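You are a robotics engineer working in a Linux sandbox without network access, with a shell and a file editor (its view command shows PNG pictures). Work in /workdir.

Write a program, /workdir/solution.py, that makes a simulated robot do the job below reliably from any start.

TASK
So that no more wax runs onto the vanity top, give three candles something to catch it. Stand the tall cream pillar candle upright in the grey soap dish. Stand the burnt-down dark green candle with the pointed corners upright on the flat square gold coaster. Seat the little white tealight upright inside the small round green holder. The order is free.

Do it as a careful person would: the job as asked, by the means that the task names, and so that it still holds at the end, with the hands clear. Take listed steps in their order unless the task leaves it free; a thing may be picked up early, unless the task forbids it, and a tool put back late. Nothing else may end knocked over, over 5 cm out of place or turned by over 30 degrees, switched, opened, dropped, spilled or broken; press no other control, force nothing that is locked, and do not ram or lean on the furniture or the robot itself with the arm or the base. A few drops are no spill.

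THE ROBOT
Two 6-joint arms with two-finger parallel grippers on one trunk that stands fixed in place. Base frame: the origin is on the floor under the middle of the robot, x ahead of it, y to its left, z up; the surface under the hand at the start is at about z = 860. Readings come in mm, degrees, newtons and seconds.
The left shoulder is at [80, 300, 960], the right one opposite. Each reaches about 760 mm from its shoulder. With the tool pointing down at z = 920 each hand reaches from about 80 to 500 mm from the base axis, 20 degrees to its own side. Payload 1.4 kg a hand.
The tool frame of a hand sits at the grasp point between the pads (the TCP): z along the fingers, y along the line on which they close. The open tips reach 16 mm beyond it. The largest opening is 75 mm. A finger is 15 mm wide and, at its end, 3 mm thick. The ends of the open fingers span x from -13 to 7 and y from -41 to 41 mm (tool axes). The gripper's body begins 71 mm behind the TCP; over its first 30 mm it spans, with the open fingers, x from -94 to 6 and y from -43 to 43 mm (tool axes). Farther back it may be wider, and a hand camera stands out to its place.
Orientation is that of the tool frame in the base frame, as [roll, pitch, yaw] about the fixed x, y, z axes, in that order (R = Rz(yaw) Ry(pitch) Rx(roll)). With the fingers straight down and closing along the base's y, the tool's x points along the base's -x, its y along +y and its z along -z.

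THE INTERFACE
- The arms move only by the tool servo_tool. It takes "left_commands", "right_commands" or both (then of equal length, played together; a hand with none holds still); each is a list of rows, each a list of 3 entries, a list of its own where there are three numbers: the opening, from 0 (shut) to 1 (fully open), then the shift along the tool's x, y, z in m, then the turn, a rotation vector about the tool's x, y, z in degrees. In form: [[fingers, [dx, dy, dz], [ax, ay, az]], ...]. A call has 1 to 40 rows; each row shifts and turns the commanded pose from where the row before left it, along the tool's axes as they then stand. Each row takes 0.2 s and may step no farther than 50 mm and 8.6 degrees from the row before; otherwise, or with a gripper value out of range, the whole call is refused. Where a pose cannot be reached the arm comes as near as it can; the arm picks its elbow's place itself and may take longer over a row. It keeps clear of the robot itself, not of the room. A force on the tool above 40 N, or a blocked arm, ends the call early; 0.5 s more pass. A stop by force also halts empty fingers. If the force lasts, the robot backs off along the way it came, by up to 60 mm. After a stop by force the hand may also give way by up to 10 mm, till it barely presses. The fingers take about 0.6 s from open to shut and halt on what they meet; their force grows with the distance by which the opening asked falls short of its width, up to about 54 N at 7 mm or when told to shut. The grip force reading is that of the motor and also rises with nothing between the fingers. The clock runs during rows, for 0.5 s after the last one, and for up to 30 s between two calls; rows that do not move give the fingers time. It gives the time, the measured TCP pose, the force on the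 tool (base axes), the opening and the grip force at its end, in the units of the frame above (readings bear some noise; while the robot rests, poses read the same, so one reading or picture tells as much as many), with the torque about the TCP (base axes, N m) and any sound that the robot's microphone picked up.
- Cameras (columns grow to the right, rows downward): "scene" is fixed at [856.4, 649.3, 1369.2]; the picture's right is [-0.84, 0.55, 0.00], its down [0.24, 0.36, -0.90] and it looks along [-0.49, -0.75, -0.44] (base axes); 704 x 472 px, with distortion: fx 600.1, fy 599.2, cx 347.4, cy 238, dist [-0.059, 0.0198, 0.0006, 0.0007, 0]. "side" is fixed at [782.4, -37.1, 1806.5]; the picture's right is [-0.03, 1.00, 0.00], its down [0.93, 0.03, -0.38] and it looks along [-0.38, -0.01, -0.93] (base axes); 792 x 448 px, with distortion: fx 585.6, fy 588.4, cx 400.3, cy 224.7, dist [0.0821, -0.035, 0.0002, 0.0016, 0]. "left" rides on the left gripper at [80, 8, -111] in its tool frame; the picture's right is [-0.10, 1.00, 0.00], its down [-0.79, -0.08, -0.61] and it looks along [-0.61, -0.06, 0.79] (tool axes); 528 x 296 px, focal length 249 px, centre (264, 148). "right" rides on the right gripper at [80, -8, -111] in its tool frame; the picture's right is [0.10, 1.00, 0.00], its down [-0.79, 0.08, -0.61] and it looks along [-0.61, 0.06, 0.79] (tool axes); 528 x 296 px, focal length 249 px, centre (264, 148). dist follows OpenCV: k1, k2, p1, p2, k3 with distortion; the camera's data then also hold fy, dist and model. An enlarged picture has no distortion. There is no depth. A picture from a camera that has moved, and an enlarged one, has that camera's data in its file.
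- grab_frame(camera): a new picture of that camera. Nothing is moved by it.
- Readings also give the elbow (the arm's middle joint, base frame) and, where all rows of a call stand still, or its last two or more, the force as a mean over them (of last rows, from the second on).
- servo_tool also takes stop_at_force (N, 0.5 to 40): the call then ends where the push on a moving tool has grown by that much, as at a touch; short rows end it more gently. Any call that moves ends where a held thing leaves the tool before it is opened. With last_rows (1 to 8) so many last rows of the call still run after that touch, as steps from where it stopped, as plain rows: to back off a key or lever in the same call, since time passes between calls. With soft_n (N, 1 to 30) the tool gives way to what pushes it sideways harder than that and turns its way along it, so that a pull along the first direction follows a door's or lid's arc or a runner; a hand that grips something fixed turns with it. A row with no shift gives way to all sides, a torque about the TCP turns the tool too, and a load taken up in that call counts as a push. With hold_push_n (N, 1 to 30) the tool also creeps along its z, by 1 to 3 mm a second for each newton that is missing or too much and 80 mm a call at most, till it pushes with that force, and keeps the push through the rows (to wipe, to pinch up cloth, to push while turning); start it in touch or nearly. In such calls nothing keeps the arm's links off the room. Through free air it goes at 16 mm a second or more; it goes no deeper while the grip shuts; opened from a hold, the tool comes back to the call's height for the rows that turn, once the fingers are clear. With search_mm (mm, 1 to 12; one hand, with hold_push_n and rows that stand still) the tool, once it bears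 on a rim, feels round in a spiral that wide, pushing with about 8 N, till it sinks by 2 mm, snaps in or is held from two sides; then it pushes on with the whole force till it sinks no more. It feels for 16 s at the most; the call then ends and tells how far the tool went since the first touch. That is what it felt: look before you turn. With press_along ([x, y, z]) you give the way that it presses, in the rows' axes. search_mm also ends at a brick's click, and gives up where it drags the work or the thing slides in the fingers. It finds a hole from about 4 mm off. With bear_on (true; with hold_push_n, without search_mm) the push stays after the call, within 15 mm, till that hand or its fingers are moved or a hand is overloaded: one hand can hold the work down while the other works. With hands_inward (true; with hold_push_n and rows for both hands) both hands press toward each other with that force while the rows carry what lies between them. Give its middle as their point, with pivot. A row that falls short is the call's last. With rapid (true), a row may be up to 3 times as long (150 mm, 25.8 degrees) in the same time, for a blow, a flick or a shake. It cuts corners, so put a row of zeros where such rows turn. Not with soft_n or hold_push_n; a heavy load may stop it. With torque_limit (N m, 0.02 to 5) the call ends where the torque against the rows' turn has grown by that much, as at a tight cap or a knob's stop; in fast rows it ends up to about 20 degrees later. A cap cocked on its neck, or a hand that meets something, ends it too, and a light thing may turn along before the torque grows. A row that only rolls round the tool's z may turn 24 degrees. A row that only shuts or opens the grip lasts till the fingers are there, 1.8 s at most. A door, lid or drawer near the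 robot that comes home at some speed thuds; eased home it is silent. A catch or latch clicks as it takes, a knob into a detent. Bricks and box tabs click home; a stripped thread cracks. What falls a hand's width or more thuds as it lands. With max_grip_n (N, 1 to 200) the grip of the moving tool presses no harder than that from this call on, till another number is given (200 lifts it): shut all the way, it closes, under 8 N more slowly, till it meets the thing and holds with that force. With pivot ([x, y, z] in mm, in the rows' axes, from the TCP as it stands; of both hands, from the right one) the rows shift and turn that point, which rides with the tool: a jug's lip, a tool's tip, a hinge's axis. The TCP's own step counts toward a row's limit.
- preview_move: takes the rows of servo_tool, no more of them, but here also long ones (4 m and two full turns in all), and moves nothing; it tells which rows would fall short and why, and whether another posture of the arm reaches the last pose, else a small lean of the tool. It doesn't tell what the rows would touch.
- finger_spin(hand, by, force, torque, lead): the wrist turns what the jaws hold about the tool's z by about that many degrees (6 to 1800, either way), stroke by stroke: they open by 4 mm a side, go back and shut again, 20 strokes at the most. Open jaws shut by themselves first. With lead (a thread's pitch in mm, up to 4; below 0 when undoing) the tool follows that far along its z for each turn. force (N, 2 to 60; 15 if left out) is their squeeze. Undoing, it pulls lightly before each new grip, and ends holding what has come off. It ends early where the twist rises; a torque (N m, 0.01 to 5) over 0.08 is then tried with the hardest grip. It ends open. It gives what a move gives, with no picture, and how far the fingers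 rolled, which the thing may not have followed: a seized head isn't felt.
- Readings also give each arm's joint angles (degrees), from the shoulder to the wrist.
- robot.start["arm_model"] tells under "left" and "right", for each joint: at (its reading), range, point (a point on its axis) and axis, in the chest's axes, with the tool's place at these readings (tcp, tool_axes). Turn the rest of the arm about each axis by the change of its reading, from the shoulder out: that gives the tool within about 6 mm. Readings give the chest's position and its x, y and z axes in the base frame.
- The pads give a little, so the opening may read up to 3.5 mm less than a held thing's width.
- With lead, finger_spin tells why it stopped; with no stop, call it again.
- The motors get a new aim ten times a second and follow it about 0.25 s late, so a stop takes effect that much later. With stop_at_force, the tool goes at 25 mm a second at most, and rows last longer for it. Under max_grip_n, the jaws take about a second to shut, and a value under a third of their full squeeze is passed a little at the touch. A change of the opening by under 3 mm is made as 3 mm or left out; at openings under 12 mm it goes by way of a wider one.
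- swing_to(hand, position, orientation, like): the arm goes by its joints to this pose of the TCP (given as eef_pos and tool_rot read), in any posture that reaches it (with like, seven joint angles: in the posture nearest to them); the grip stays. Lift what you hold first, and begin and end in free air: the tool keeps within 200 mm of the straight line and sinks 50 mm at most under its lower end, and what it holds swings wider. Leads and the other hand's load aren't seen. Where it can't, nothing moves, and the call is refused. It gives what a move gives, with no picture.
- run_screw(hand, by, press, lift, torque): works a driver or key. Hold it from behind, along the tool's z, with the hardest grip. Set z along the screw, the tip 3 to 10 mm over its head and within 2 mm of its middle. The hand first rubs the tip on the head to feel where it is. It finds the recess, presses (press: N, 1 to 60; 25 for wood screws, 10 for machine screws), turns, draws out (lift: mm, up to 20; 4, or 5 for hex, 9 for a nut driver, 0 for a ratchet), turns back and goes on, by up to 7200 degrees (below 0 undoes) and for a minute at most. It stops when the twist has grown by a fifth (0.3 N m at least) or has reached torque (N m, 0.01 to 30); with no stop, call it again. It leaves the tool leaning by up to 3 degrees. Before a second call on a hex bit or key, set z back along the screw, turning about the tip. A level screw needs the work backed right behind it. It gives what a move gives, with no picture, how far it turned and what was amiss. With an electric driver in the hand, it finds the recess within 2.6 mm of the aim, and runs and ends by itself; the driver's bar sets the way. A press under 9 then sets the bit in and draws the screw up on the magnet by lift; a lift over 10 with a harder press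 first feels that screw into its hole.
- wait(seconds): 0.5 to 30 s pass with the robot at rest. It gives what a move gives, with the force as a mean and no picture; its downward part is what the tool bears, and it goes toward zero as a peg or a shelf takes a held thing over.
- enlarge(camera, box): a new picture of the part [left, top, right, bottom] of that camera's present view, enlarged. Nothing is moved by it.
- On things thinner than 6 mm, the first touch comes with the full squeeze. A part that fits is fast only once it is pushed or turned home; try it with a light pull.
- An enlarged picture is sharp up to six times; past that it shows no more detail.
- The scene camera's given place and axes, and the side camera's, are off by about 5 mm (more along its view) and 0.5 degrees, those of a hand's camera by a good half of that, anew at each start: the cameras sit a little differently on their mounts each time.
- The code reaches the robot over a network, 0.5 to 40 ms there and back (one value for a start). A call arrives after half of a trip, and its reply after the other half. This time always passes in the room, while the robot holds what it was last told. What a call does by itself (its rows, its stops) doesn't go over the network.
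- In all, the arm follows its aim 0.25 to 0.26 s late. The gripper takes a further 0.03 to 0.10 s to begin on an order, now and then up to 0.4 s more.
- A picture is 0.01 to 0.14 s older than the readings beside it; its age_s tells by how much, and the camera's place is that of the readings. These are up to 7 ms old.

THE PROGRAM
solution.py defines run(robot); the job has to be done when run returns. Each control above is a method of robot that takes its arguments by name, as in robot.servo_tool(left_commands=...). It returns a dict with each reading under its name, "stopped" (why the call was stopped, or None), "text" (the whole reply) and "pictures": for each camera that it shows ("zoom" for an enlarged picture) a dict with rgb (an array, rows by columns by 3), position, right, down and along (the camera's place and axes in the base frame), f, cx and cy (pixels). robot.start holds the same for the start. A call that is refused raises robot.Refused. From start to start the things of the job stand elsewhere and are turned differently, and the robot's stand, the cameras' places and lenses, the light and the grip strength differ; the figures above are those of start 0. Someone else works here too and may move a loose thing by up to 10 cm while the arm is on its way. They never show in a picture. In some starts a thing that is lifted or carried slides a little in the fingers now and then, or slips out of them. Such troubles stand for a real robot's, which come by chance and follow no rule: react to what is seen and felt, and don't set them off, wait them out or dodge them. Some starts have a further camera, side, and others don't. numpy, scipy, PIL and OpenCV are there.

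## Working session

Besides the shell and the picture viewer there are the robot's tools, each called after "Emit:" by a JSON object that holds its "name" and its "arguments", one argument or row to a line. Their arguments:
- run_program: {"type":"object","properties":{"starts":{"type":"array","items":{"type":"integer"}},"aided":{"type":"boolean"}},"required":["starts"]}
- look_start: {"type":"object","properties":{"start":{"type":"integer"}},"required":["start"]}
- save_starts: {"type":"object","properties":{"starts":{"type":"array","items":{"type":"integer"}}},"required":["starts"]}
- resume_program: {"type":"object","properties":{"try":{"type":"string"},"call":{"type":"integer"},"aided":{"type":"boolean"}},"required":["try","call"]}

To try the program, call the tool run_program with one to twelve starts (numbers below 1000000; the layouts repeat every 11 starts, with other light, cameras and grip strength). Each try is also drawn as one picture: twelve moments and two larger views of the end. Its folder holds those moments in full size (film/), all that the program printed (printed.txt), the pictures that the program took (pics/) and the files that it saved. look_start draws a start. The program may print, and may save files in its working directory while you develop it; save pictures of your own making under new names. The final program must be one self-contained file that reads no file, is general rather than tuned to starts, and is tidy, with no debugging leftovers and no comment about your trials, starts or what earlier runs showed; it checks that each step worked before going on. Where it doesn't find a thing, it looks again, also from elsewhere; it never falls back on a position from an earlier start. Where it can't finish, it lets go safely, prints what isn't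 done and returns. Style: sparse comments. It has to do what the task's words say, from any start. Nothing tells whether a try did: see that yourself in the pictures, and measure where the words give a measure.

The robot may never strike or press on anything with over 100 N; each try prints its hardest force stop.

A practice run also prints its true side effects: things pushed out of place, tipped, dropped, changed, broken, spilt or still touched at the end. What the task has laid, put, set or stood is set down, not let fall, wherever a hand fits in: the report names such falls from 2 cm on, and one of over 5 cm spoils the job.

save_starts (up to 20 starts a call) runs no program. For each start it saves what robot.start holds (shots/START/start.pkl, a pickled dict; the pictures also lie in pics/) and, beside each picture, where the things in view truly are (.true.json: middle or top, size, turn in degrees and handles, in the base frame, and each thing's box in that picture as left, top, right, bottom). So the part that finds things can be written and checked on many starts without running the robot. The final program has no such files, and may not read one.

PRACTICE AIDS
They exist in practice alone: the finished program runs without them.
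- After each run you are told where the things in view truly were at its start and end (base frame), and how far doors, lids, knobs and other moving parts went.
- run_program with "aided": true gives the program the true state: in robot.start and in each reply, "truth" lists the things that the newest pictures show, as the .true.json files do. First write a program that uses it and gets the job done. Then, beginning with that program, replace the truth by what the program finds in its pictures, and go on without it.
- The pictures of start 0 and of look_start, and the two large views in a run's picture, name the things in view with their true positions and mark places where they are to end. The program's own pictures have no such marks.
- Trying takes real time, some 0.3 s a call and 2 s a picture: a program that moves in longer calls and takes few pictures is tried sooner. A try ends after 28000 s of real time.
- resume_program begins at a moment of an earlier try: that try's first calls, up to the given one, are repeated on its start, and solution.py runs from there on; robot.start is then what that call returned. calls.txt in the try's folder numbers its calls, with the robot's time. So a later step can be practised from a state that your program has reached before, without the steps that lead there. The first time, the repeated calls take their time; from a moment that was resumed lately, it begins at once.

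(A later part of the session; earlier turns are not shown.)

```bash
cd /workdir; cat src/b_robot.py
```

```text
class Eyes:
    """Takes pictures and keeps the belief up to date with them."""

    def __init__(self, robot):
        pictures = robot.start["pictures"]
        self.robot = robot
        self.lenses = {camera: View(camera, picture) for camera, picture in pictures.items()}
        self.fixed = [camera for camera in pictures if camera not in HANDS]
        self.belief = Belief([*SHAPES, *self.fixed, *(h + part for h in HANDS for part in ("", " fingers", " joints"))])
        for camera in self.fixed:
            self.belief.put(camera, camera_pose(pictures[camera]), [0.5, 0.5, 0.5, 7, 7, 7])
        for hand in HANDS:
            self.belief.put(hand, np.eye(4), [1, 1, 1, 4, 4, 4])
            self.belief.put(hand + " joints", np.eye(4), [1, 1, 1, 2, 2, 2])
            self.belief.put(hand + " fingers", np.eye(4), [0.4, 0.4, 0.4, 2.5, 2, 4], hand)
            self.belief.mount[hand] = inverse(tool_pose(robot.start, hand)) @ camera_pose(pictures[hand])

    def take(self, camera, corners=None):
        if corners is None:
            picture = self.robot.grab_frame(camera=camera)["pictures"][camera]
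        else:
            picture = self.robot.enlarge(camera=camera, box=corners)["pictures"]["zoom"]
        if camera in HANDS:
            self.belief.reading[camera] = camera_pose(picture) @ inverse(self.belief.mount[camera])
        return View(camera, picture)

    def distance(self, name, camera):
        return norm(self.belief.seen_from(camera, [name])[:3, 3])

    def in_sight(self, name, camera):
        """The pixels of a thing's expected outline, if enough of it should show."""
        lens, shape, pose = self.lenses[camera], self.belief.shapes[name], self.belief.seen_from(camera, [name])
        if apply(pose, shape.points)[:, 2].min() < 20:
            return None
        points = apply(pose, lens.outline(shape, pose, 40)[0])
        pixels = lens.pixels(points)
        visible = lens.shows(pixels) & ~self.belief.hidden(name, camera, points)
        return pixels if visible.mean() > 0.35 else None

    def take_of(self, camera, outlines):
        """A picture of these outlines, enlarged as far as is useful."""
        size, pixels = self.lenses[camera].size, np.vstack(outlines)
        low, high = pixels.min(0).clip(0), np.minimum(pixels.max(0), size)
        share = max(((high - low + 60) / size).max(), 0.25)
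        if share > 0.7:
            return self.take(camera)
        corner = np.clip((low + high - share * size) / 2, 0, size * (1 - share))
        return self.take(camera, [int(v) for v in (*corner, *(corner + share * size))])

    def best_match(self, name, view, expected):
        belief, shape = self.belief, self.belief.shapes[name]
        pose, parent, like = belief.pose[name], belief.parent[name], view.likeness(shape)
        freedom = SLID if parent else MOVED + 0.7 * ASTRAY * (view.camera in HANDS)

        def match_from(start):
            match = belief.match(name, view, like, start, freedom)
            # Edges alone will do for a thing where it is expected, as it may lie in shadow.
            if match and not (expected and norm(match.step[3:6]) < 8):
                return match._replace(quality=match.quality * min(1, match.colour / 0.5))
            return match

        def merit(match):
            change = norm(match.step[:3]) / 400 + norm(match.step[3:6]) / 400
            return match.quality * min(1, match.cover + 0.5) - min(change, 0.1)

        best = match_from(NONE)
        if best and best.quality > 0.8:
            return best
        if parent:
            down = -belief.world(parent)[2, :3]
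            starts = [np.r_[0, 0, 0, down * depth] for depth in (-6, 8, 16, 26)]
        else:
            turns = sorted(np.arange(-shape.period / 2, shape.period / 2, 15), key=abs) or [0]
            poses = belief.scan(name, view, like, pose[:2, 3] + [[-55], [55]],
                                [rot(UP * t) @ pose[:3, :3] for t in turns], pose[2, 3], 2 + shape.period // 120)
            starts = [step_between(pose, other) for other in poses]
        best = max(filter(None, [best, *map(match_from, starts)]), key=merit, default=None)
        if best and 0.4 < best.quality < 0.8:
            axes = (pose @ inverse(belief.seen_from(view.camera, [name])))[:3, :2].T
            starts = [best.step + np.pad(shift, (3, len(best.step) - 6)) for shift in (*4 * axes, *-4 * axes)]
            best = max(filter(None, [best, *map(match_from, starts)]), key=merit)
        return best

    def locate(self, name, view, expected=True):
        match = self.best_match(name, view, expected)
        if not match or match.quality < 0.55 or match.quality * match.cover < 0.25:
            return False
        loose, spread = self.belief.explain(view, match)
        # It takes a clear match to overturn what was believed.
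        if (loose or not expected) and match.quality < 0.95 - 0.3 * match.cover:
            return False
        self.belief.absorb(view, match, loose, spread)
        return True

    def find_fingers(self, hand):
        """Measure how the hand's camera sits relative to its fingers."""
        name, view = hand + " fingers", self.take(hand)
        match = self.belief.match(name, view, view.likeness(self.belief.shapes[name]), NONE, NONE)
        if match and match.quality > 0.5:
            self.belief.absorb(view, match)

    def look(self, names, cameras=None):
        """Update these things from the cameras that should see them; gives those that were seen."""
        names, seen = [name for name in names if name in self.belief.pose], set()
        for name in names:
            self.belief.loosen(name, 0.1 * SLID if self.belief.parent[name] else 0.005 * MOVED)
        for camera in cameras or [*self.fixed, *HANDS]:
            near = sorted((self.distance(name, camera), name) for name in names)
            outlines = {name: self.in_sight(name, camera) for distance, name in near
                        if camera in self.fixed or distance < (450 if name in seen else 700)}
            outlines = {name: pixels for name, pixels in outlines.items() if pixels is not None}
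            if outlines:
                view = self.take_of(camera, list(outlines.values()))
                seen.update(name for name in outlines if self.locate(name, view))
        return seen

    def search(self, name, view, everywhere):
        """Look for a thing in a whole picture, and confirm it in an enlarged one."""
        belief, shape = self.belief, SHAPES[name]
        area = AREA if everywhere else belief.pose[name][:2, 3] + [[-130], [130]]
        before = dict(belief.pose), belief.cov.copy()
        like = view.likeness(shape)
        rotations = [rot(UP * t) for t in np.arange(0, shape.period or 1, 15)]
        candidates = []
        for pose in belief.scan(name, view, like, area, rotations, TABLE, 5):
            belief.put(name, pose, STANDING)
            match = belief.match(name, view, like, NONE, MOVED)
            if match and match.quality > 0.35 and match.colour > 0.3:
                candidates.append((match.quality, nudge(pose, match.step[:6])))
        for _, pose in sorted(candidates, key=lambda c: -c[0])[:2]:
            belief.put(name, pose, STANDING)
            outline = self.in_sight(name, view.camera)
            if outline is not None and self.locate(name, self.take_of(view.camera, [outline]), False):
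                return True
        belief.pose, belief.cov = before
        return False


# ---------------------------------------------------------------- arms

class Trouble(Exception):
    pass


def tool_axes(azimuth, tilt):
    """Fingers closing level, pointing tilt away from straight down toward the azimuth."""
    return rot([0, 0, azimuth]) @ rot([0, -tilt, 0]) @ np.diag([-1.0, 1.0, -1.0])


def upright(point, yaw):
    return frame(rot(UP * yaw), point)


def drawn_back(pose, back, up):
    ahead = np.cross(pose[:3, 1], UP)
    return shifted(pose, up * UP - back * ahead / norm(ahead))


def between(A, B, share):
    return nudge(A, share * step_between(A, B))


def legs(A, B, length):
    count = int(norm(B[:3, 3] - A[:3, 3]) / length) + 1
    return [between(A, B, (k + 1) / count) for k in range(count)]


FRICTION = np.array([0.15, 0.7, 0.25, 0.15, 0.25, 0.1])
SOFTNESS = np.array([0.057, 0.057, 0.03, 0.32, 0.32, 0.32])


class Arm:
    """Moves the true grasp point. Each command leads the soft joints by their sag and their friction."""

    def __init__(self, robot, belief, hand):
        self.robot, self.belief, self.hand = robot, belief, hand
        self.model = {key: np.array(value) for key, value in robot.start["arm_model"][hand].items()}
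        self.side = 1 if hand == "left" else -1
        self.base = np.array([60.0, 300.0 * self.side, 960.0])
        self.command = tool_pose(robot.start, hand)
        self.opening, self.load, self.sag = 1.0, None, NONE
        self.note(robot.start)

    def slopes(self, angles):
        """How the tool turns and shifts, in its own axes, for a degree of each driven joint."""
        model, link, hinges = self.model, np.eye(4), []
        for point, axis, turn in zip(model["point"], model["axis"], angles - model["at"]):
            hinges.append((apply(link, point), link[:3, :3] @ axis))
            link = link @ frame(rot(axis * turn), point - rot(axis * turn) @ point)
        tool = link @ frame(model["tool_axes"].T, model["tcp"])
        R, tcp = tool[:3, :3], tool[:3, 3]
        return np.array([np.r_[axis @ R, np.radians(np.cross(axis, tcp - point)) @ R]
                         for point, axis in hinges[:2] + hinges[3:]]).T

    def note(self, reply):
        self.gap, self.squeeze = reply[self.hand + "_finger_gap"], reply[self.hand + "_finger_force"]
        self.angles = np.array(reply[self.hand + "_joint angles"])
        self.belief.read(self.hand, tool_pose(reply, self.hand), self.slopes(self.angles))
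        self.belief.shapes[self.hand + " fingers"] = fingers(max(self.gap, 0))

    def pose(self):
        return self.belief.world(self.hand + " fingers")

    def reading_at(self, pose):
        return pose @ inverse(self.belief.pose[self.hand] @ self.belief.pose[self.hand + " fingers"])

    def azimuth_to(self, point):
        return heading(point - self.base)

    def reaches(self, pose):
        pose = self.reading_at(pose)
        wrist = apply(pose, np.array([-43.3, 0, -166.4])) - self.base
        out = np.r_[wrist[:2], 0] / norm(wrist[:2])
        pitch = np.arctan2(pose[:3, 2] @ out, -pose[2, 2])
        ahead, above = norm(wrist[:2]) - 20 - 74 * np.sin(pitch), wrist[2] + 74 * np.cos(pitch)
        span = np.hypot(ahead, above)
        if not 150 < span < 504 or abs(wrap(heading(pose[:3, 1]) - 90 - heading(out))) > 85:
            return False
        forearm = np.arctan2(above, ahead) - np.arccos((252.2 ** 2 + span ** 2 - 264 ** 2) / (2 * 252.2 * span))
        return abs(np.degrees(forearm - pitch) + 76) < 83

    def rates(self):
        """The slopes in the base's axes."""
        return np.kron(np.eye(2), self.belief.reading[self.hand][:3, :3]) @ self.belief.slopes[self.hand]

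    def joint_turns(self, reading):
        return np.linalg.lstsq(self.rates(), step_between(self.belief.reading[self.hand], reading), rcond=1e-3)[0]

    def send(self, rows, command, **options):
        before, lag = self.angles, step_between(self.belief.reading[self.hand], self.command)
        rest = [[self.opening, [0, 0, 0], [0, 0, 0]]] * 2
        reply = self.robot.servo_tool(**{self.hand + "_commands": rows + rest}, **options)
        self.note(reply)
        if reply["stopped"]:
            self.command = self.belief.reading[self.hand]
            raise Trouble(f"the {self.hand} arm stopped: {reply['stopped']}")
        if "out of reach" in reply["text"]:
            # The robot has cut the command short, and goes on from there.
            self.command = nudge(self.belief.reading[self.hand], lag)
            return
        self.command = command
        # A joint that has moved lags by its sag and its friction; one that has stuck, by less.
        lag, moved = self.joint_turns(command), np.delete(self.angles - before, 2)
        sag = np.where(abs(moved) > 0.25, lag - FRICTION * np.sign(moved),
                       self.sag.clip(lag - FRICTION, lag + FRICTION))
        self.sag = (0.3 * self.sag + 0.7 * sag).clip(-4, 4)

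    def move(self, pose, pace):
        wanted = self.reading_at(pose)
        lead = self.sag + FRICTION * (self.joint_turns(wanted) / 0.2).clip(-1, 1)
        command = nudge(wanted, self.rates() @ lead)
        step = step_between(self.command, command)
        count = min(int(max(norm(step[3:]) / pace, norm(step[:3]) / min(6, pace / 2))) + 1, 38)
        axes = [between(self.command, command, k / count)[:3, :3] for k in range(count)]
        self.send([[self.opening, (step[3:] @ R / count / 1000).tolist(), (step[:3] @ R / count).tolist()]
                   for R in axes], command)

    def follow(self, pose, pace, leg=40):
        for end in legs(self.pose(), pose, leg):
            self.move(end, pace)

    def bear(self, newtons):
        """Expect the sag that this weight causes."""
        self.sag = newtons * SOFTNESS * self.rates()[5]

    def settle(self, pose, level, vertical, tries=6):
        for _ in range(tries):
            miss = step_between(self.pose(), pose)
            if norm(miss[3:5]) < level and abs(miss[5]) < vertical and norm(miss[:3]) < max(1, level / 2):
                return True
            self.move(pose, 4)
        return False

    def set_gap(self, gap, **options):
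        self.opening = gap / 75
        self.send([[self.opening, [0, 0, 0], [0, 0, 0]]], self.command, **options)

    def balls(self, gap):
        """The hand as balls [x, y, z, radius] in the tool's axes."""
        half = gap / 2
        points = np.vstack([box((-6, 7), (-half - 3, half + 3), (16,)),
                            box((-25, 7), (-half - 7, half + 7), (-11,)),
                            box((-50, 7), (-half - 16, half + 16), (-33,)),
                            box((-80, -37, 6), (-half - 26, half + 26), (-55,)),
                            box((-94, -44, 6), (-60, -30, 0, 30, 60), (-71, -101, -150))])
        camera = np.array([[80, 8 * self.side, -111, 18], [45, 4 * self.side, -111, 10]])
        return np.vstack([np.c_[points, np.zeros(len(points))], camera])


# ---------------------------------------------------------------- the job

Job = namedtuple("Job", "candle catcher floor width weight opening force tilts back rise lift play")
JOBS = [
    Job("pillar candle", "soap dish", floor=9, width=68, weight=3.7, opening=75, force=200, tilts=range(33, 62, 3),
        back=80, rise=15, lift=60, play=(18, 7)),
    Job("green candle", "coaster", floor=2, width=60, weight=0.9, opening=75, force=40, tilts=range(30, 57, 2),
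        back=60, rise=55, lift=36, play=(6, 6)),
    Job("tealight", "holder", floor=8, width=38, weight=0.2, opening=58, force=15, tilts=range(15, 52, 3),
        back=25, rise=55, lift=45, play=(6, 6)),
< truncated lines 302-372 >
...s(arm.hand)

    def search(self, cameras, everywhere):
        for camera in cameras:
            if self.lost:
                view = self.eyes.take(camera)
                self.lost -= {name for name in sorted(self.lost) if self.eyes.search(name, view, everywhere)}
        # A catcher that shows nowhere else is still under its candle.
        self.lost -= {job.catcher for job in JOBS if self.is_over(job, 15)}

    def survey(self):
        """Make sure of all things: where they were last, else anywhere, else from other viewpoints."""
        missing = set(SHAPES) - self.eyes.look(SHAPES)
        self.lost = set(missing)
        self.search([*self.eyes.fixed, *HANDS], True)
        viewpoints = ((0, 300, 300, 20), (50, 380, 250, 40), (10, 420, 130, 35), (30, 250, 250, 10))
        for viewpoint, arm in itertools.product(viewpoints, self.arms):
            if self.lost:
                self.park(arm, *viewpoint)
                self.lost -= self.eyes.look(SHAPES, [*self.eyes.fixed, arm.hand])
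                self.search([arm.hand, *self.eyes.fixed], True)
                self.park(arm)
        self.eyes.look(sorted(missing - self.lost))

    def require(self, *names):
        for name in self.lost.intersection(names):
            raise Trouble(f"the {name} is not in sight")

    # ---- planning

    @staticmethod
    def grasp_pose(job, azimuth, tilt, spot):
        R = tool_axes(azimuth, tilt)
        if job.candle == "tealight":
            # The tips can't follow it into the holder, so they take it by its upper half.
            on_axis, lowest = R @ [1, 0, 16], R @ [6.7, 0, 16]
            return frame(R, spot + [-on_axis[0], -on_axis[1], 7 - lowest[2]])
        if job.candle == "green candle":
            return drawn_back(frame(R, spot), 5, 26)
        return frame(R, spot + UP * 75)

    @staticmethod
    def stand_off(job, pose, share=1.0):
        return drawn_back(pose, share * job.back, share * job.rise)

    def skew(self, job, yaw, name):
        """How far from square to the named thing this yaw is, where that matters."""
        return abs(wrap(yaw - self.yaw_of(name), 90)) if SHAPES[job.candle].period else 0

    def pose_cost(self, arm, job, pose, skip):
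        """How awkward a grasp or release at this pose is, with its ways in and out."""
        way = [self.stand_off(job, pose, share) for share in (0, 0.3, 0.6, 1)]
        if self.camera_height(pose) < 7 or not all(arm.reaches(p) for p in way + [drawn_back(pose, 12, job.lift)]):
            return np.inf
        room = min(self.clearance(arm, p, job.opening, skip) for p in way)
        twist = wrap(heading(pose[:3, 1]) - 90 - arm.azimuth_to(pose[:3, 3]))
        return np.inf if room < 4 else 1.5 * max(0, 25 - room) + 0.15 * abs(twist)

    def best_pose(self, arm, job, tilt, spot, square_to, most_skew):
        """The cheapest grasp of a candle at this spot, as (cost, azimuth)."""
        options = [(np.inf, 0)]
        for azimuth in arm.azimuth_to(spot) + np.arange(-72, 73, 3):
            skew = self.skew(job, azimuth, square_to)
            if skew <= most_skew:
                pose = self.grasp_pose(job, azimuth, tilt, spot)
                options.append((self.pose_cost(arm, job, pose, (job.candle, square_to)) + 0.8 * skew, azimuth))
        return min(options)

    def seat(self, job):
        return self.place_of(job.catcher) + UP * job.floor

    def plan(self, job):
        """The arm, azimuth and tilt that serve best for both taking and setting down."""
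        options = []
        for arm, tilt in itertools.product(self.arms, job.tilts):
            taking, azimuth = self.best_pose(arm, job, tilt, self.place_of(job.candle), job.candle, 12)
            if taking < np.inf:
                # A little less tilt should do as well, since the readings are not yet exact.
                putting = [self.best_pose(arm, job, t, self.seat(job), job.catcher, 30)[0] for t in (tilt, tilt - 3)]
                options.append((taking + putting[0] + tilt + 15 * (putting[1] == np.inf), arm, azimuth, tilt))
        cost, *plan = min(options, key=lambda o: o[0], default=[np.inf])
        if cost == np.inf:
            raise Trouble(f"no hand has room and reach for the {job.candle}")
        return plan

    # ---- picking

    def approach(self, arm, job, azimuth, tilt):
        """Bring the open fingers round the candle, looking again at each stage."""
        planned = self.belief.world(job.candle)

        def grasp(cameras):
            seen = self.eyes.look([job.candle], cameras) or self.eyes.look([job.candle])
            change = step_between(planned, self.belief.world(job.candle))
            if not seen or norm(change[3:5]) > 20 or self.skew(job, heading(planned[:3, 0]), job.candle) > 8:
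                raise Trouble(f"the {job.candle} is no longer where it was")
            return self.grasp_pose(job, azimuth, tilt, self.place_of(job.candle))

        self.travel(arm, shifted(self.stand_off(job, self.grasp_pose(job, azimuth, tilt, planned[:3, 3])), UP * 15))
        self.eyes.look(SHAPES, [*self.eyes.fixed, arm.hand])
        arm.set_gap(job.opening)
        for share in (1, 0.55, 0):
            pose = grasp([arm.hand])
            if self.clearance(arm, self.stand_off(job, pose, share), job.opening, (job.candle,)) < 2:
                raise Trouble(f"something is in the way to the {job.candle}")
            arm.follow(self.stand_off(job, pose, share), 8, 25)
            arm.settle(self.stand_off(job, pose, share), 1.2, 3)
        arm.settle(grasp([arm.hand]), 1.5, 2, 10)

    def grip_of(self, arm):
        return inverse(arm.pose()) @ self.belief.world(arm.load)

    def grip(self, arm, job):
        arm.set_gap(0, max_grip_n=job.force)
        if abs(arm.gap + 0.08 * arm.squeeze - job.width) > 7:
            raise Trouble(f"the fingers missed the {job.candle}")
        arm.load = job.candle
        # The squeeze centres the candle between the pads and squares it to them.
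        held = self.grip_of(arm)
        if SHAPES[job.candle].period:
            held = held @ upright(NONE[:3], wrap(heading(held[1, :3]), 90))
        held[1, 3] = 0
        self.belief.put(job.candle, self.belief.pose[arm.hand + " fingers"] @ held, GRIPPED, arm.hand)
        self.belief.shapes[job.candle] = SHAPES[job.candle].squeezed(held[1, :3], 0.8 * max(0, 1 - arm.gap / job.width))
        self.eyes.look([job.candle], [arm.hand])

    @staticmethod
    def holds(arm, job):
        return arm.gap > job.width - 22 and arm.squeeze > 3

    def watch(self, arm, job, cameras=None):
        """Check by feel and sight how the load sits in the fingers, and where its catcher is now."""
        if not self.holds(arm, job):
            raise Trouble(f"the {job.candle} slipped out")
        self.lost = {job.catcher} - self.eyes.look([job.catcher, job.candle], cameras)
        if cameras:
            self.lost -= self.eyes.look(self.lost)
        self.search([*self.eyes.fixed, *HANDS], False)

    def lift(self, arm, job):
        held, lifted = self.grip_of(arm), drawn_back(arm.pose(), 10, 24)
        arm.bear(job.weight)
        arm.follow(lifted, 5, 14)
        arm.settle(lifted, 4, 5)
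        self.belief.loosen(arm.hand, job.weight * np.repeat([0.25, 0.6], 3))
        self.belief.loosen(job.candle, GRIPPED)
        self.watch(arm, job)
        if norm(self.grip_of(arm)[:3, 3] - held[:3, 3]) > SHAPES[job.candle].height / 6 + 3:
            raise Trouble(f"the {job.candle} slid in the fingers")

    # ---- placing

    def hand_for(self, arm, pose):
        """The hand's pose that gives its load this one."""
        return pose @ inverse(self.grip_of(arm))

    def release_yaw(self, arm, job):
        now, options = self.yaw_of(job.candle), []
        for yaw in now + np.arange(-120, 121, 2):
            cost = self.pose_cost(arm, job, self.hand_for(arm, upright(self.seat(job), yaw)), (job.catcher,))
            options.append((cost + 0.8 * self.skew(job, yaw, job.catcher) + 0.03 * abs(yaw - now), yaw))
        cost, yaw = min(options)
        if cost == np.inf:
            raise Trouble(f"the {job.catcher} is out of this grip's reach")
        return yaw

    def carry(self, arm, job, goal):
        """Take the candle to this pose, making up for any sliding; False if its catcher is moved meanwhile."""
        seat = self.seat(job)
        way = [pose @ self.grip_of(arm) for pose in [arm.pose(), *self.route(arm, self.hand_for(arm, goal), 13)]]
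        for a, b in zip(way, way[1:]):
            for pose in legs(a, b, 40):
                arm.move(self.hand_for(arm, pose), 12)
                self.watch(arm, job, [arm.hand])
                arm.settle(self.hand_for(arm, pose), 8, 6)
                if norm(self.seat(job) - seat) > 20:
                    return False
        return True

    def offset(self, job):
        """The candle's foot from its seat, in the catcher's axes."""
        return apply(inverse(self.belief.world(job.catcher)), self.place_of(job.candle)) - UP * job.floor

    def is_over(self, job, reach):
        return {job.candle, job.catcher} <= set(self.belief.pose) and norm(self.offset(job)[:2]) < reach

    def line_up(self, arm, job, yaw):
        """Centre the candle just over the catcher's rim; False if the catcher was moved."""
        over = UP * (SHAPES[job.catcher].height - job.floor + 8)
        tolerance = 0.8 if job.candle == "tealight" else 1.3
        for _ in range(5):
            self.watch(arm, job)
            self.require(job.catcher)
            x, y, z = self.offset(job) - over
            if np.hypot(x, y) > 25:
                return False
            if np.hypot(x, y) < tolerance and abs(z) < 4 and lean_of(self.belief.world(job.candle)) < 2:
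                break
            arm.settle(self.hand_for(arm, upright(self.seat(job) + over, yaw)), 0.6 * tolerance, 2.5)
        return True

    def lower(self, arm, pose):
        """Lower the load to this pose, or until it bears on something."""
        goal = self.hand_for(arm, pose)
        heights = [np.inf] * 3
        for _ in range(14):
            heights.append(arm.pose()[2, 3] - goal[2, 3])
            if heights[-1] < 1 or heights[-4] - heights[-1] < 1.5:
                break
            arm.move(shifted(goal, UP * max(-1, heights[-1] - 5)), 3)

    def place(self, arm, job):
        rim = SHAPES[job.catcher].height
        for _ in range(5):
            yaw = self.release_yaw(arm, job)
            above = upright(self.seat(job) + UP * (max(rim, 10) - job.floor + 15), yaw)
            if not (self.carry(arm, job, above) and self.line_up(arm, job, yaw)):
                continue
            depth = 0
            if job.candle == "tealight":
                tips = apply(arm.pose(), np.array([6.7, 0, 16]))[2] - self.place_of(job.candle)[2]
                depth = max(0, rim + 1 - tips - job.floor)
            self.lower(arm, upright(self.seat(job) + UP * depth, yaw))
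            self.watch(arm, job)
            x, y, z = self.offset(job)
            if abs(x) < job.play[0] - 3 and abs(y) < job.play[1] - 3 and z < depth + 4:
                return self.let_go(arm, job)
            arm.bear(job.weight)
            arm.follow(shifted(arm.pose(), UP * (rim - job.floor + 15 - z)), 5, 14)
        raise Trouble(f"the {job.candle} won't go in")

    def let_go(self, arm, job):
        level = self.seat(job)[2] if self.is_over(job, max(job.play) + 3) else TABLE
        self.belief.put(job.candle, upright([*self.place_of(job.candle)[:2], level], self.yaw_of(job.candle)), SET_DOWN)
        self.belief.shapes[job.candle] = SHAPES[job.candle]
        arm.load = None
        arm.bear(0)

    def set_aside(self, arm, job, origin):
        """Stand the load on the nearest free spot on the way back to where it came from."""
        here = self.belief.world(job.candle)
        for share in np.linspace(0, 1, 21):
            spot = between(upright([*here[:2, 3], TABLE], self.yaw_of(job.candle)), origin, share)
            if self.pose_cost(arm, job, self.hand_for(arm, spot), ()) < 35:
                if not share or self.carry(arm, job, shifted(spot, UP * 20)):
                    break
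        else:
            spot = shifted(here, UP * (TABLE - apply(here, SHAPES[job.candle].points)[:, 2].min()))
        self.lower(arm, shifted(spot, -2 * UP))

    def withdraw(self, arm, job):
        if job.weight > 2:
            arm.move(arm.pose(), 4)
            self.belief.loosen(arm.hand, job.weight * np.repeat([0.25, 0.6], 3))
        for _ in range(3):
            arm.set_gap(job.opening)
            if arm.gap > job.opening - 6:
                break
            # The tips are caught inside a rim.
            arm.set_gap(job.width)
            arm.follow(shifted(arm.pose(), UP * 4), 2)
        start = arm.pose()
        if job.candle != "pillar candle":
            start = shifted(start, UP * 12)
            arm.follow(start, 5)
        arm.follow(self.stand_off(job, start), 10, 30)
        self.eyes.look([job.catcher, job.candle], [arm.hand])

    # ---- the whole

    def is_done(self, job):
        if self.lost & {job.candle, job.catcher}:
            return False
        x, y, z = self.offset(job)
        return (abs(x) < job.play[0] and abs(y) < job.play[1] and abs(z) < 4
                and lean_of(self.belief.world(job.candle)) < 7)

    def tries(self, step, *arguments):
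        try:
            step(*arguments)
            return True
        except self.troubles as trouble:
            print(f"Hitch: {trouble}")
            return False

    def attempt(self, job):
        """One try at a job; it always ends with the hand empty and parked."""
        self.require(job.catcher, job.candle)
        origin = upright([*self.place_of(job.candle)[:2], TABLE], self.yaw_of(job.candle))
        if 0.5 < norm(step_between(origin, self.belief.world(job.candle))) < 5:
            self.belief.put(job.candle, origin, STANDING)
            self.eyes.look([job.candle])
        arm, azimuth, tilt = self.plan(job)
        if self.tries(self.approach, arm, job, azimuth, tilt):
            all(self.tries(step, arm, job) for step in (self.grip, self.lift, self.place))
        if arm.load and self.holds(arm, job):
            self.tries(self.set_aside, arm, job, origin)
        if arm.load:
            self.let_go(arm, job)
        for _ in range(3):
            if self.tries(self.withdraw, arm, job) and self.tries(arm.set_gap, 75) and self.tries(self.park, arm):
                break
        self.eyes.look([job.catcher, job.candle])

    def work(self):
        self.prepare()
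        self.survey()
        for job in [job for job in JOBS for _ in range(2)] * 3:
            if not self.is_done(job) and self.tries(self.attempt, job):
                self.survey()


def run(robot):
    worker = Worker(robot)
    worker.tries(worker.work)
    for job in JOBS:
        print(("Done" if worker.is_done(job) else "NOT done") + f": the {job.candle} onto the {job.catcher}")
```

```bash
cd /workdir; cat src/z_dbg.py; cat dev/mk.sh; cat dev/ed.py; cat dev/tr.py; ls dev
```

```text
# ======== development only
import pickle, time, traceback
np.set_printoptions(precision=1, suppress=True, linewidth=200)
TN={'pillar candle':'pillar candle','soap dish':'soap dish','green candle':'burnt-down candle','coaster':'candle coaster','tealight':'tealight','holder':'tealight holder'}
DBG={'log':[],'obs':[],'tiles':[],'truth':{},'out':open('trace.txt','w'),'n':0,'clock':0}
NOSIDE=lambda s:int(round(abs(s['pictures']['scene']['position'][0])*10))%2==0
def dprint(*a): print(*a,file=DBG['out'],flush=True)
def overlay(rgb,px,m,tol,text='',size=200):
    c=(px.max(0)+px.min(0))/2;r=(px.max(0)-px.min(0)).max()*.66+3;k=size/2/r
    A=np.array([[k,0,size/2-c[0]*k+(k-1)/2],[0,k,size/2-c[1]*k+(k-1)/2]])
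    im=cv2.warpAffine(np.ascontiguousarray(rgb),A,(size,size),flags=cv2.INTER_LINEAR)
    if m is not None:
      res=((m.targets-px)*m.normals).sum(1)
      for u,t,w,e in zip(px,m.targets,m.weights,res):
        f=lambda p:tuple(np.round(((p-c)*k+size/2-.5)*16).astype(int))
        g=abs(e)<tol and w>.5*m.weights.max()
        cv2.circle(im,f(u),14,(0,255,255) if g else (255,0,0),-1,cv2.LINE_AA,4)
    for i,l in enumerate(text.split('\n')):
        cv2.putText(im,l,(3,12+13*i),0,.4,(0,0,0),3);cv2.putText(im,l,(3,12+13*i),0,.4,(255,255,255),1)
    return im
class Rec:
    def __init__(s,robot):
        s.r=robot;s.start=robot.start
        if NOSIDE(robot.start): s.start={**s.start,'pictures':{c:p for c,p in s.start['pictures'].items() if c!='side'}};print('side camera dropped')
        s.Refused=robot.Refused;DBG['log'].append(('start',{},robot.start));s.tr(robot.start)
    def tr(s,r):
        for t in r.get('truth') or []:
            if 'centre' in t: DBG['truth'][t['name']]=t
        DBG['clock']=r.get('clock',DBG['clock'])
    def __getattr__(s,k):
        def f(**kw):
            r=getattr(s.r,k)(**kw);DBG['log'].append((k,kw,{**r,'pictures':{c:{a:b for a,b in p.items() if a!='rgb'} for c,p in r.get('pictures',{}).items()}}));DBG['n']+=1;s.tr(r)
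            if k=='servo_tool' and (r['stopped'] or 'short' in r['text'] or 'reach' in r['text'] or 'sound' in r['text']):
                dprint('   TEXT',[l for l in r['text'].split('\n') if not l.startswith(('left_','right_','chest','clock'))])
            return r
        return f
def _wrap(cls,name,after=None,before=None):
    old=getattr(cls,name)
    def new(self,*a,**k):
        if before: before(self,*a,**k)
        r=old(self,*a,**k)
        if after: after(self,r,*a,**k)
        return r
    setattr(cls,name,new)
def _tile(b,name,view,m,text):
    sh=b.shapes[name]
    if m is None:
        px=view.pixels(apply(inverse(b.eye(view.camera))@b.world(name),sh.points)).clip(-200,900);tol=0
    else:
        px=view.pixels(apply(b.seen_from(view.camera,m.names,m.step),m.points));tol=np.hypot(1.3*sh.slack*m.scale,.6)
    DBG['tiles'].append(overlay(view.rgb.clip(0,255).astype(np.uint8),px,m,tol,'t%d c%d %s\n%s'%(len(DBG['tiles']),DBG['n'],view.camera,text)))
def _bm(self,m,name,view,*a):
    DBG['m']=m;DBG['moved']=None;DBG['was']=self.belief.world(name)
    _tile(self.belief,name,view,m,name[:6]+(' q%.2f c%.2f'%(m.quality,m.cover) if m else ' none'))
_wrap(Eyes,'best_match',_bm)
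def _ex(self,r,view,m): DBG['moved']=r[0] and ('HANDOFF' if r[0] in HANDS else 'MOVED')
_wrap(Belief,'explain',_ex)
def _ab(self,r,view,m,*a):
    if m.names[0] not in SHAPES:
        dprint('   fingers',m.names[0],'q%.2f'%m.quality,step_between(np.eye(4),self.pose[m.names[0]]))
_wrap(Belief,'absorb',_ab,lambda self,view,m,*a:m.names[0] in SHAPES or _tile(self,m.names[0],view,m,'q%.2f'%m.quality))
def _loc(self,ok,name,view,*a):
    m=DBG['m'];b=self.belief;W=b.world(name);t=DBG['truth'].get(TN[name]);e=''
    if t and 'foot_top_z' in t:
        mid=apply(W,np.array([0,0,t['size'][2]/2]));e='err %s tilt %s'%(mid-t['centre'],t['tilt'])
    if ok: DBG['obs'].append(dict(n=DBG['n'],name=name,cam=view.camera,rel=b.seen_from(view.camera,[name],np.zeros(6)),W=W,held=b.parent[name],q=m.quality,cover=m.cover,truth=t,good=apply(np.eye(4),m.points)))
    dprint('   t%d c%d see %-6s %-5s'%(len(DBG['tiles'])-1,DBG['n'],name[:6],view.camera),'q%.2f c%.2f k%.1f'%(m.quality,m.cover,m.colour) if m else 'none','ok' if ok else 'FAIL',DBG['moved'] or '',W[:3,3],'yaw%.0f lean%.1f'%(heading(W[:3,0]),lean_of(W)),'d%.1f'%norm(W[:3,3]-DBG['was'][:3,3]),e,
           ('H %s'%step_between(np.eye(4),b.pose[view.camera])) if view.camera in HANDS and ok else '')
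_wrap(Eyes,'locate',_loc)
def _send(self,r,rows,*a,**k):
    rep=DBG['log'][-1][2];rd=self.belief.reading[self.hand]
    dprint('  c%d %.0fs mv %s n%d at'%(DBG['n'],DBG['clock'],self.hand[0],len(rows)),self.pose()[:3,3],'miss',step_between(DBG.get('goal',self.pose()),self.pose()),'sag',self.sag[1:4],'gap',self.gap,rep[self.hand+'_finger_force'],'F',rep[self.hand+'_contact_force'])
_wrap(Arm,'send',_send)
_wrap(Arm,'move',None,lambda self,pose,pace:DBG.update(goal=pose))
for _n in [k for k in ('prepare','survey','attempt','approach','grip','lift','carry','line_up','lower','let_go','withdraw','park','stand_up','set_aside') if hasattr(Worker,k)]:
    _wrap(Worker,_n,None,lambda self,*a,_n=_n,**k:dprint('#',_n,*[getattr(x,'candle',getattr(x,'hand',x[:3,3] if isinstance(x,np.ndarray) else x)) for x in a]))
_wrap(Worker,'plan',lambda self,r,job:dprint('# plan',*[getattr(x,'hand',x) for x in r]))
_wrap(Worker,'is_done',lambda self,r,job:dprint('# done?',job.candle,r,*((self.offset(job),'lean %.1f'%lean_of(self.belief.world(job.candle))) if job.candle in self.belief.pose and job.catcher in self.belief.pose else ())))
_wrap(Worker,'prepare',None,lambda self:DBG.update(w=self))
_wrap(Eyes,'search',lambda self,r,name,view,e:dprint('   search',name,view.camera,r))
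_ti=Trouble.__init__
def _tinit(self,*a): _ti(self,*a);dprint('# TROUBLE',*a)
Trouble.__init__=_tinit
_run=run
def run(robot):
    t0=time.process_time()
    try: _run(Rec(robot))
    except Exception: traceback.print_exc();dprint(traceback.format_exc())
    print('calls',DBG['n'],'pics',sum(l[0] in('grab_frame','enlarge') for l in DBG['log']),'clock',DBG['clock'],'cpu %.0f'%(time.process_time()-t0))
    DBG['log'][0]=('start',{},{**robot.start,'pictures':{c:{a:b for a,b in p.items() if a!='rgb'} for c,p in robot.start['pictures'].items()}});pickle.dump(DBG['log'],open('log.pkl','wb'))
    if 'w' in DBG:
        for h in HANDS: dprint('joints',h,step_between(np.eye(4),DBG['w'].belief.pose[h+' joints']))
    pickle.dump(DBG['obs'],open('obs.pkl','wb'))
    pickle.dump([cv2.imencode('.jpg',t,[1,92])[1] for t in DBG['tiles']],open('tiles.pkl','wb'))
cd /workdir/src
if [ "$1" = final ]; then cat a_vision.py b_robot.py > ../solution.py; else cat a_vision.py b_robot.py z_dbg.py > ../solution.py; fi
python -m py_compile ../solution.py && wc -l ../solution.py
class Ed:
    def __init__(s,f): s.f='/workdir/src/'+f;s.s=open(s.f).read()
    def __call__(s,a,b):
        assert s.s.count(a)==1,(s.s.count(a),a)
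        s.s=s.s.replace(a,b);open(s.f,'w').write(s.s)
    def between(s,a,b,new):
        assert s.s.count(a)==1,(s.s.count(a),a)
        i=s.s.index(a);j=s.s.index(b,i+len(a)) if b else len(s.s)
        s.s=s.s[:i]+new+s.s[j:];open(s.f,'w').write(s.s)
import sys,glob,re
d=glob.glob('/workdir/runs/'+sys.argv[1])[0];L=open(d+'/trace.txt').read().split('\n')
def short(l):
    l=re.sub(r'\s+',' ',l).replace('[ ','[').replace(' ]',']').replace('see ','').replace(' tilt 0','')
    l=re.sub(r'miss \[\S+ \S+ \S+ ','miss [',l);l=re.sub(r' F \[.*',' ',l) if 'F' not in sys.argv else l
    return l[:190]
if len(sys.argv)==2:
    for i,l in enumerate(L):
        if re.search('TROUBLE|MOVED|HANDOFF|search|^joints|TEXT|# attempt|# plan|Trace',l) and not ('search' in l and i<45): print(i,short(l)[:150])
else:
    a=next(i for i,l in enumerate(L) if re.search(sys.argv[2],l)) if not sys.argv[2].isdigit() else int(sys.argv[2])
    for i in range(a,min(len(L),a+int(sys.argv[3]))):
        if len(sys.argv)<5 or sys.argv[4]=='F' or re.search(sys.argv[4],L[i]): print(i,short(L[i]))
base.py
camfit.pkl
col.py
common.py
ed.py
exp_ctl.py
exp_play.py
fit0.py
free.py
kin.py
lab.pkl
lab.py
lab2.py
lab3.py
lag.py
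lag2.py
lag3.py
mk.sh
obsv.py
ov.py
play.py
post.py
refit.py
rg.py
rh.py
sf1.py
sf2.py
sf3.py
sf4.py
shapefit.py
still.py
t1.py
t2.py
t3.py
t4.py
tiles.py
tr.py
vis0.py
zc.py
```

```bash
cd /workdir; sed -n 296,378p src/b_robot.py; ls runs
```

```text
    Job("pillar candle", "soap dish", floor=9, width=68, weight=3.7, opening=75, force=200, tilts=range(33, 62, 3),
        back=80, rise=15, lift=60, play=(18, 7)),
    Job("green candle", "coaster", floor=2, width=60, weight=0.9, opening=75, force=40, tilts=range(30, 57, 2),
        back=60, rise=55, lift=36, play=(6, 6)),
    Job("tealight", "holder", floor=8, width=38, weight=0.2, opening=58, force=15, tilts=range(15, 52, 3),
        back=25, rise=55, lift=45, play=(6, 6)),
]


class Worker:
    def __init__(self, robot):
        self.eyes = Eyes(robot)
        self.belief = self.eyes.belief
        self.arms = [Arm(robot, self.belief, hand) for hand in HANDS]
        self.troubles = (Trouble, robot.Refused)
        self.lost = set(SHAPES)

    def place_of(self, name):
        return self.belief.world(name)[:3, 3]

    def yaw_of(self, name):
        return heading(self.belief.world(name)[:3, 0])

    # ---- room to move

    def clearance(self, arm, pose, gap, skip=()):
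        """The least distance from the hand and its load, at this pose, to the things on the top."""
        balls = arm.balls(gap)
        if arm.load:
            points = apply(self.grip_of(arm), SHAPES[arm.load].points)
            balls = np.vstack([balls, np.c_[points, np.zeros(len(points))]])
        points, least = apply(pose, balls[:, :3]), np.inf
        for name, shape in SHAPES.items():
            if name in self.belief.pose and name != arm.load and name not in skip:
                x, y, z = apply(inverse(self.belief.world(name)), points).T
                apart = np.hypot((np.hypot(x, y) - shape.radius).clip(0), (z - shape.height).clip(0))
                least = min(least, (apart - balls[:, 3]).min())
        return least

    @staticmethod
    def camera_height(pose):
        return apply(pose, np.array([80, 0, -111]))[2] - 15 - TABLE

    def route(self, arm, goal, margin):
        """The lowest way to the goal, over or round what stands between."""
        start = arm.pose()
        across = np.cross(UP, goal[:3, 3] - start[:3, 3])
        across /= norm(across) + 1e-9
        options = itertools.product(range(0, 200, 10), (0, 45, -45, 90, -90) if arm.load else (0,))
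        best, most = [goal], -np.inf
        for lift, detour in sorted(options, key=lambda o: o[0] + abs(o[1]) / 4):
            level = min(start[2, 3], goal[2, 3]) + lift
            a, b = (shifted(end, UP * max(0, level - end[2, 3])) for end in (start, goal))
            way = [a, shifted(between(a, b, 0.5), across * detour), b] if detour else [a, b]
            poses = [between(p, q, t) for p, q in zip(way, way[1:]) for t in np.linspace(0, 1, 16)]
            if all(arm.reaches(pose) for pose in poses[1:]):
                room = min(self.clearance(arm, pose, arm.gap) for pose in poses)
                if room > most + 0.5:
                    best, most = way + [goal], room
                if room > margin:
                    break
        return [q for p, q in zip([start] + best, best) if norm(step_between(p, q)) > 1]

    def travel(self, arm, goal):
        for pose in self.route(arm, goal, 35):
            arm.move(pose, 30)

    def park(self, arm, azimuth=30, x=300, y=330, tilt=35):
        self.travel(arm, frame(tool_axes(-arm.side * azimuth, tilt), [x, arm.side * y, TABLE + 210]))

    # ---- finding things

    def prepare(self):
        for arm in self.arms:
            arm.move(shifted(arm.pose(), [-20, 0, 130]), 30)
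            self.park(arm)
            self.eyes.find_fingers(arm.hand)

    def search(self, cameras, everywhere):
        for camera in cameras:
            if self.lost:
                view = self.eyes.take(camera)
                self.lost -= {name for name in sorted(self.lost) if self.eyes.search(name, view, everywhere)}
002_start0
003_start4
004_start17
004_start2
004_start8
005_start11
005_start19
006_start11
007_start1
008_start0
008_start2
008_start3
008_start5
009_start2
009_start3
009_start6
009_start9
010_start3
011_start1
011_start10
011_start4
011_start7
011_start8
012_start4
013_start22
013_start23
013_start26
013_start27
013_start28
013_start31
```

```bash
cd /workdir; for d in runs/011* runs/013*; do grep -h "see teali" $d/trace.txt | awk -v d=$d '{print d, $0}' | grep -E "FAIL|MOVED|HANDOFF|q0\.[0-7]" | sed 's/  */ /g' | cut -c6-130; done | head -70
```

```text
011_start10 t70 c86 see tealig scene q0.62 c1.00 k1.0 ok [396.1 38.4 860. ] yaw-1 lean0.2 d0.3 err [-2. 2.4 0.5] tilt 0 
011_start10 t78 c89 see tealig scene q0.65 c1.00 k1.0 ok [396. 38.3 860. ] yaw-2 lean0.2 d0.2 err [-2.1 2.3 0.5] tilt 0 
011_start10 t120 c144 see tealig scene q0.74 c1.00 k1.0 ok [392.4 39.8 859.9] yaw-3 lean0.3 d0.2 err [-5.7 3.8 0.4] tilt 0 
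011_start10 t128 c147 see tealig scene q0.69 c1.00 k1.0 ok [392.2 39.7 859.9] yaw-3 lean0.3 d0.2 err [-5.8 3.7 0.4] tilt 0 
011_start4 t12 c14 see tealig scene q0.73 c1.00 k1.0 ok [ 496.9 -110.1 860. ] yaw0 lean0.1 d0.1 err [-1.1 -4. 0.5] tilt 0 
011_start4 t24 c17 see tealig scene q0.74 c1.00 k1.0 ok [ 497. -109.2 860.1] yaw1 lean0.1 d0.2 err [-1. -3.2 0.6] tilt 0 
011_start4 t87 c97 see tealig scene q0.74 c1.00 k1.0 ok [ 500. -109.7 860.1] yaw2 lean0.1 d0.0 err [ 2. -3.7 0.6] tilt 0 
011_start4 t99 c100 see tealig scene q0.74 c1.00 k0.9 ok [ 500. -109.5 860. ] yaw3 lean0.1 d0.1 err [ 2. -3.5 0.5] tilt 0 
011_start4 t249 c262 see tealig scene q0.64 c0.70 k1.0 ok [517.1 11.1 868.8] yaw15 lean0.4 d0.3 err [ 4.1 -3.9 1.3] tilt 0 
011_start7 t7 c13 see tealig scene q0.34 c1.00 k0.9 FAIL [ 499. -181.1 860. ] yaw-0 lean0.0 d0.0 err [-1. -6.1 0.5] tilt 0 
011_start7 t8 c14 see tealig scene q0.29 c1.00 k1.0 FAIL [ 686.5 -415.7 860. ] yaw-0 lean0.0 d0.0 err [ 186.5 -240.7 0.5] til
011_start7 t143 c188 see tealig scene q0.77 c0.71 k0.7 ok [ 490.3 -183.3 883.8] yaw-11 lean3.1 d2.1 err [-1.2 -5.2 0.3] tilt 
011_start7 t145 c191 see tealig right q0.65 c1.00 k0.7 ok [ 487.3 -183.5 890.5] yaw-11 lean1.9 d1.3 err [-1.5 -4.3 -1. ] tilt
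011_start8 t13 c17 see tealig scene q0.79 c1.00 k1.0 ok [328.7 102.1 860. ] yaw-0 lean0.1 d0.2 err [ 2.7 -3.9 0.5] tilt 0 
011_start8 t127 c159 see tealig scene q0.77 c1.00 k1.0 ok [328.6 106.3 860.1] yaw-1 lean0.2 d0.1 err [2.6 0.3 0.6] tilt 0 
011_start8 t135 c168 see tealig left q0.06 c1.00 k0.0 FAIL [328.7 106.4 860.2] yaw-2 lean0.2 d0.0 err [-61.4 61.4 0.7] tilt 0
011_start8 t136 c169 see tealig scene q1.00 c1.00 k1.0 ok MOVED [392.2 44.5 860.1] yaw-39 lean0.2 d88.6 err [ 2.2 -0.4 0.6] t
013_start23 t196 c257 see tealig left q0.61 c1.00 k0.5 ok [488.8 34. 903.8] yaw8 lean2.5 d1.5 err [-1.8 1.9 -0.7] tilt 0 H [0
013_start23 t198 c259 see tealig left q0.72 c1.00 k0.5 ok [490.4 65.5 903.8] yaw11 lean0.2 d1.0 err [-1.6 0.5 -0.7] tilt 3 H 
013_start23 t200 c261 see tealig left q0.60 c0.97 k0.7 FAIL MOVED [491.2 98.7 904.8] yaw14 lean0.2 d0.0 err [-2.8 0.7 -0.7] t
013_start23 t202 c263 see tealig left q0.77 c1.00 k0.6 ok [490.8 97. 902.8] yaw14 lean2.8 d1.3 err [-3.5 -0.9 0.3] tilt 3 H [
013_start27 t141 c201 see tealig scene q0.71 c0.44 k0.4 ok [375.8 89.6 898.8] yaw-3 lean1.4 d1.1 err [-2. 0.5 0.3] tilt 0 
013_start27 t145 c207 see tealig scene q0.70 c0.44 k0.4 ok [376.6 90.1 893.4] yaw-3 lean0.9 d1.0 err [-1.3 1. 0.9] tilt 1 
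013_start27 t149 c215 see tealig scene q0.79 c0.41 k0.4 ok [376.1 90.2 894.5] yaw-3 lean0.7 d0.2 err [-1.9 1.1 1. ] tilt 1 
013_start27 t153 c220 see tealig scene q0.74 c0.41 k0.4 ok [377. 89.1 882. ] yaw-3 lean0.3 d0.2 err [-1. 1. 0.5] tilt 1 
013_start27 t170 c233 see tealig left q1.00 c1.00 k1.0 ok HANDOFF [377.5 87.9 868.9] yaw-3 lean0.2 d0.1 err [-1.5 -0.1 1.4] t
013_start28 t135 c166 see tealig scene q0.75 c0.42 k0.3 ok [ 402.9 -190.5 882.3] yaw-4 lean0.8 d1.6 err [ 0.9 0.4 -0.2] tilt 
013_start31 t186 c198 see tealig left q0.70 c0.93 k0.7 ok MOVED [482.7 9.6 896.5] yaw13 lean15.2 d7.0 err [ 6.8 -0.9 -3.3] ti
013_start31 t188 c201 see tealig left q0.93 c0.97 k0.5 ok MOVED [480.6 51.4 898.3] yaw13 lean11.5 d5.1 err [-0.1 -0.5 -1.4] t
013_start31 t198 c210 see tealig left q0.79 c1.00 k0.6 ok [490.7 91.3 895.5] yaw19 lean0.2 d0.4 err [-4.3 0.3 0. ] tilt 4 H [
```

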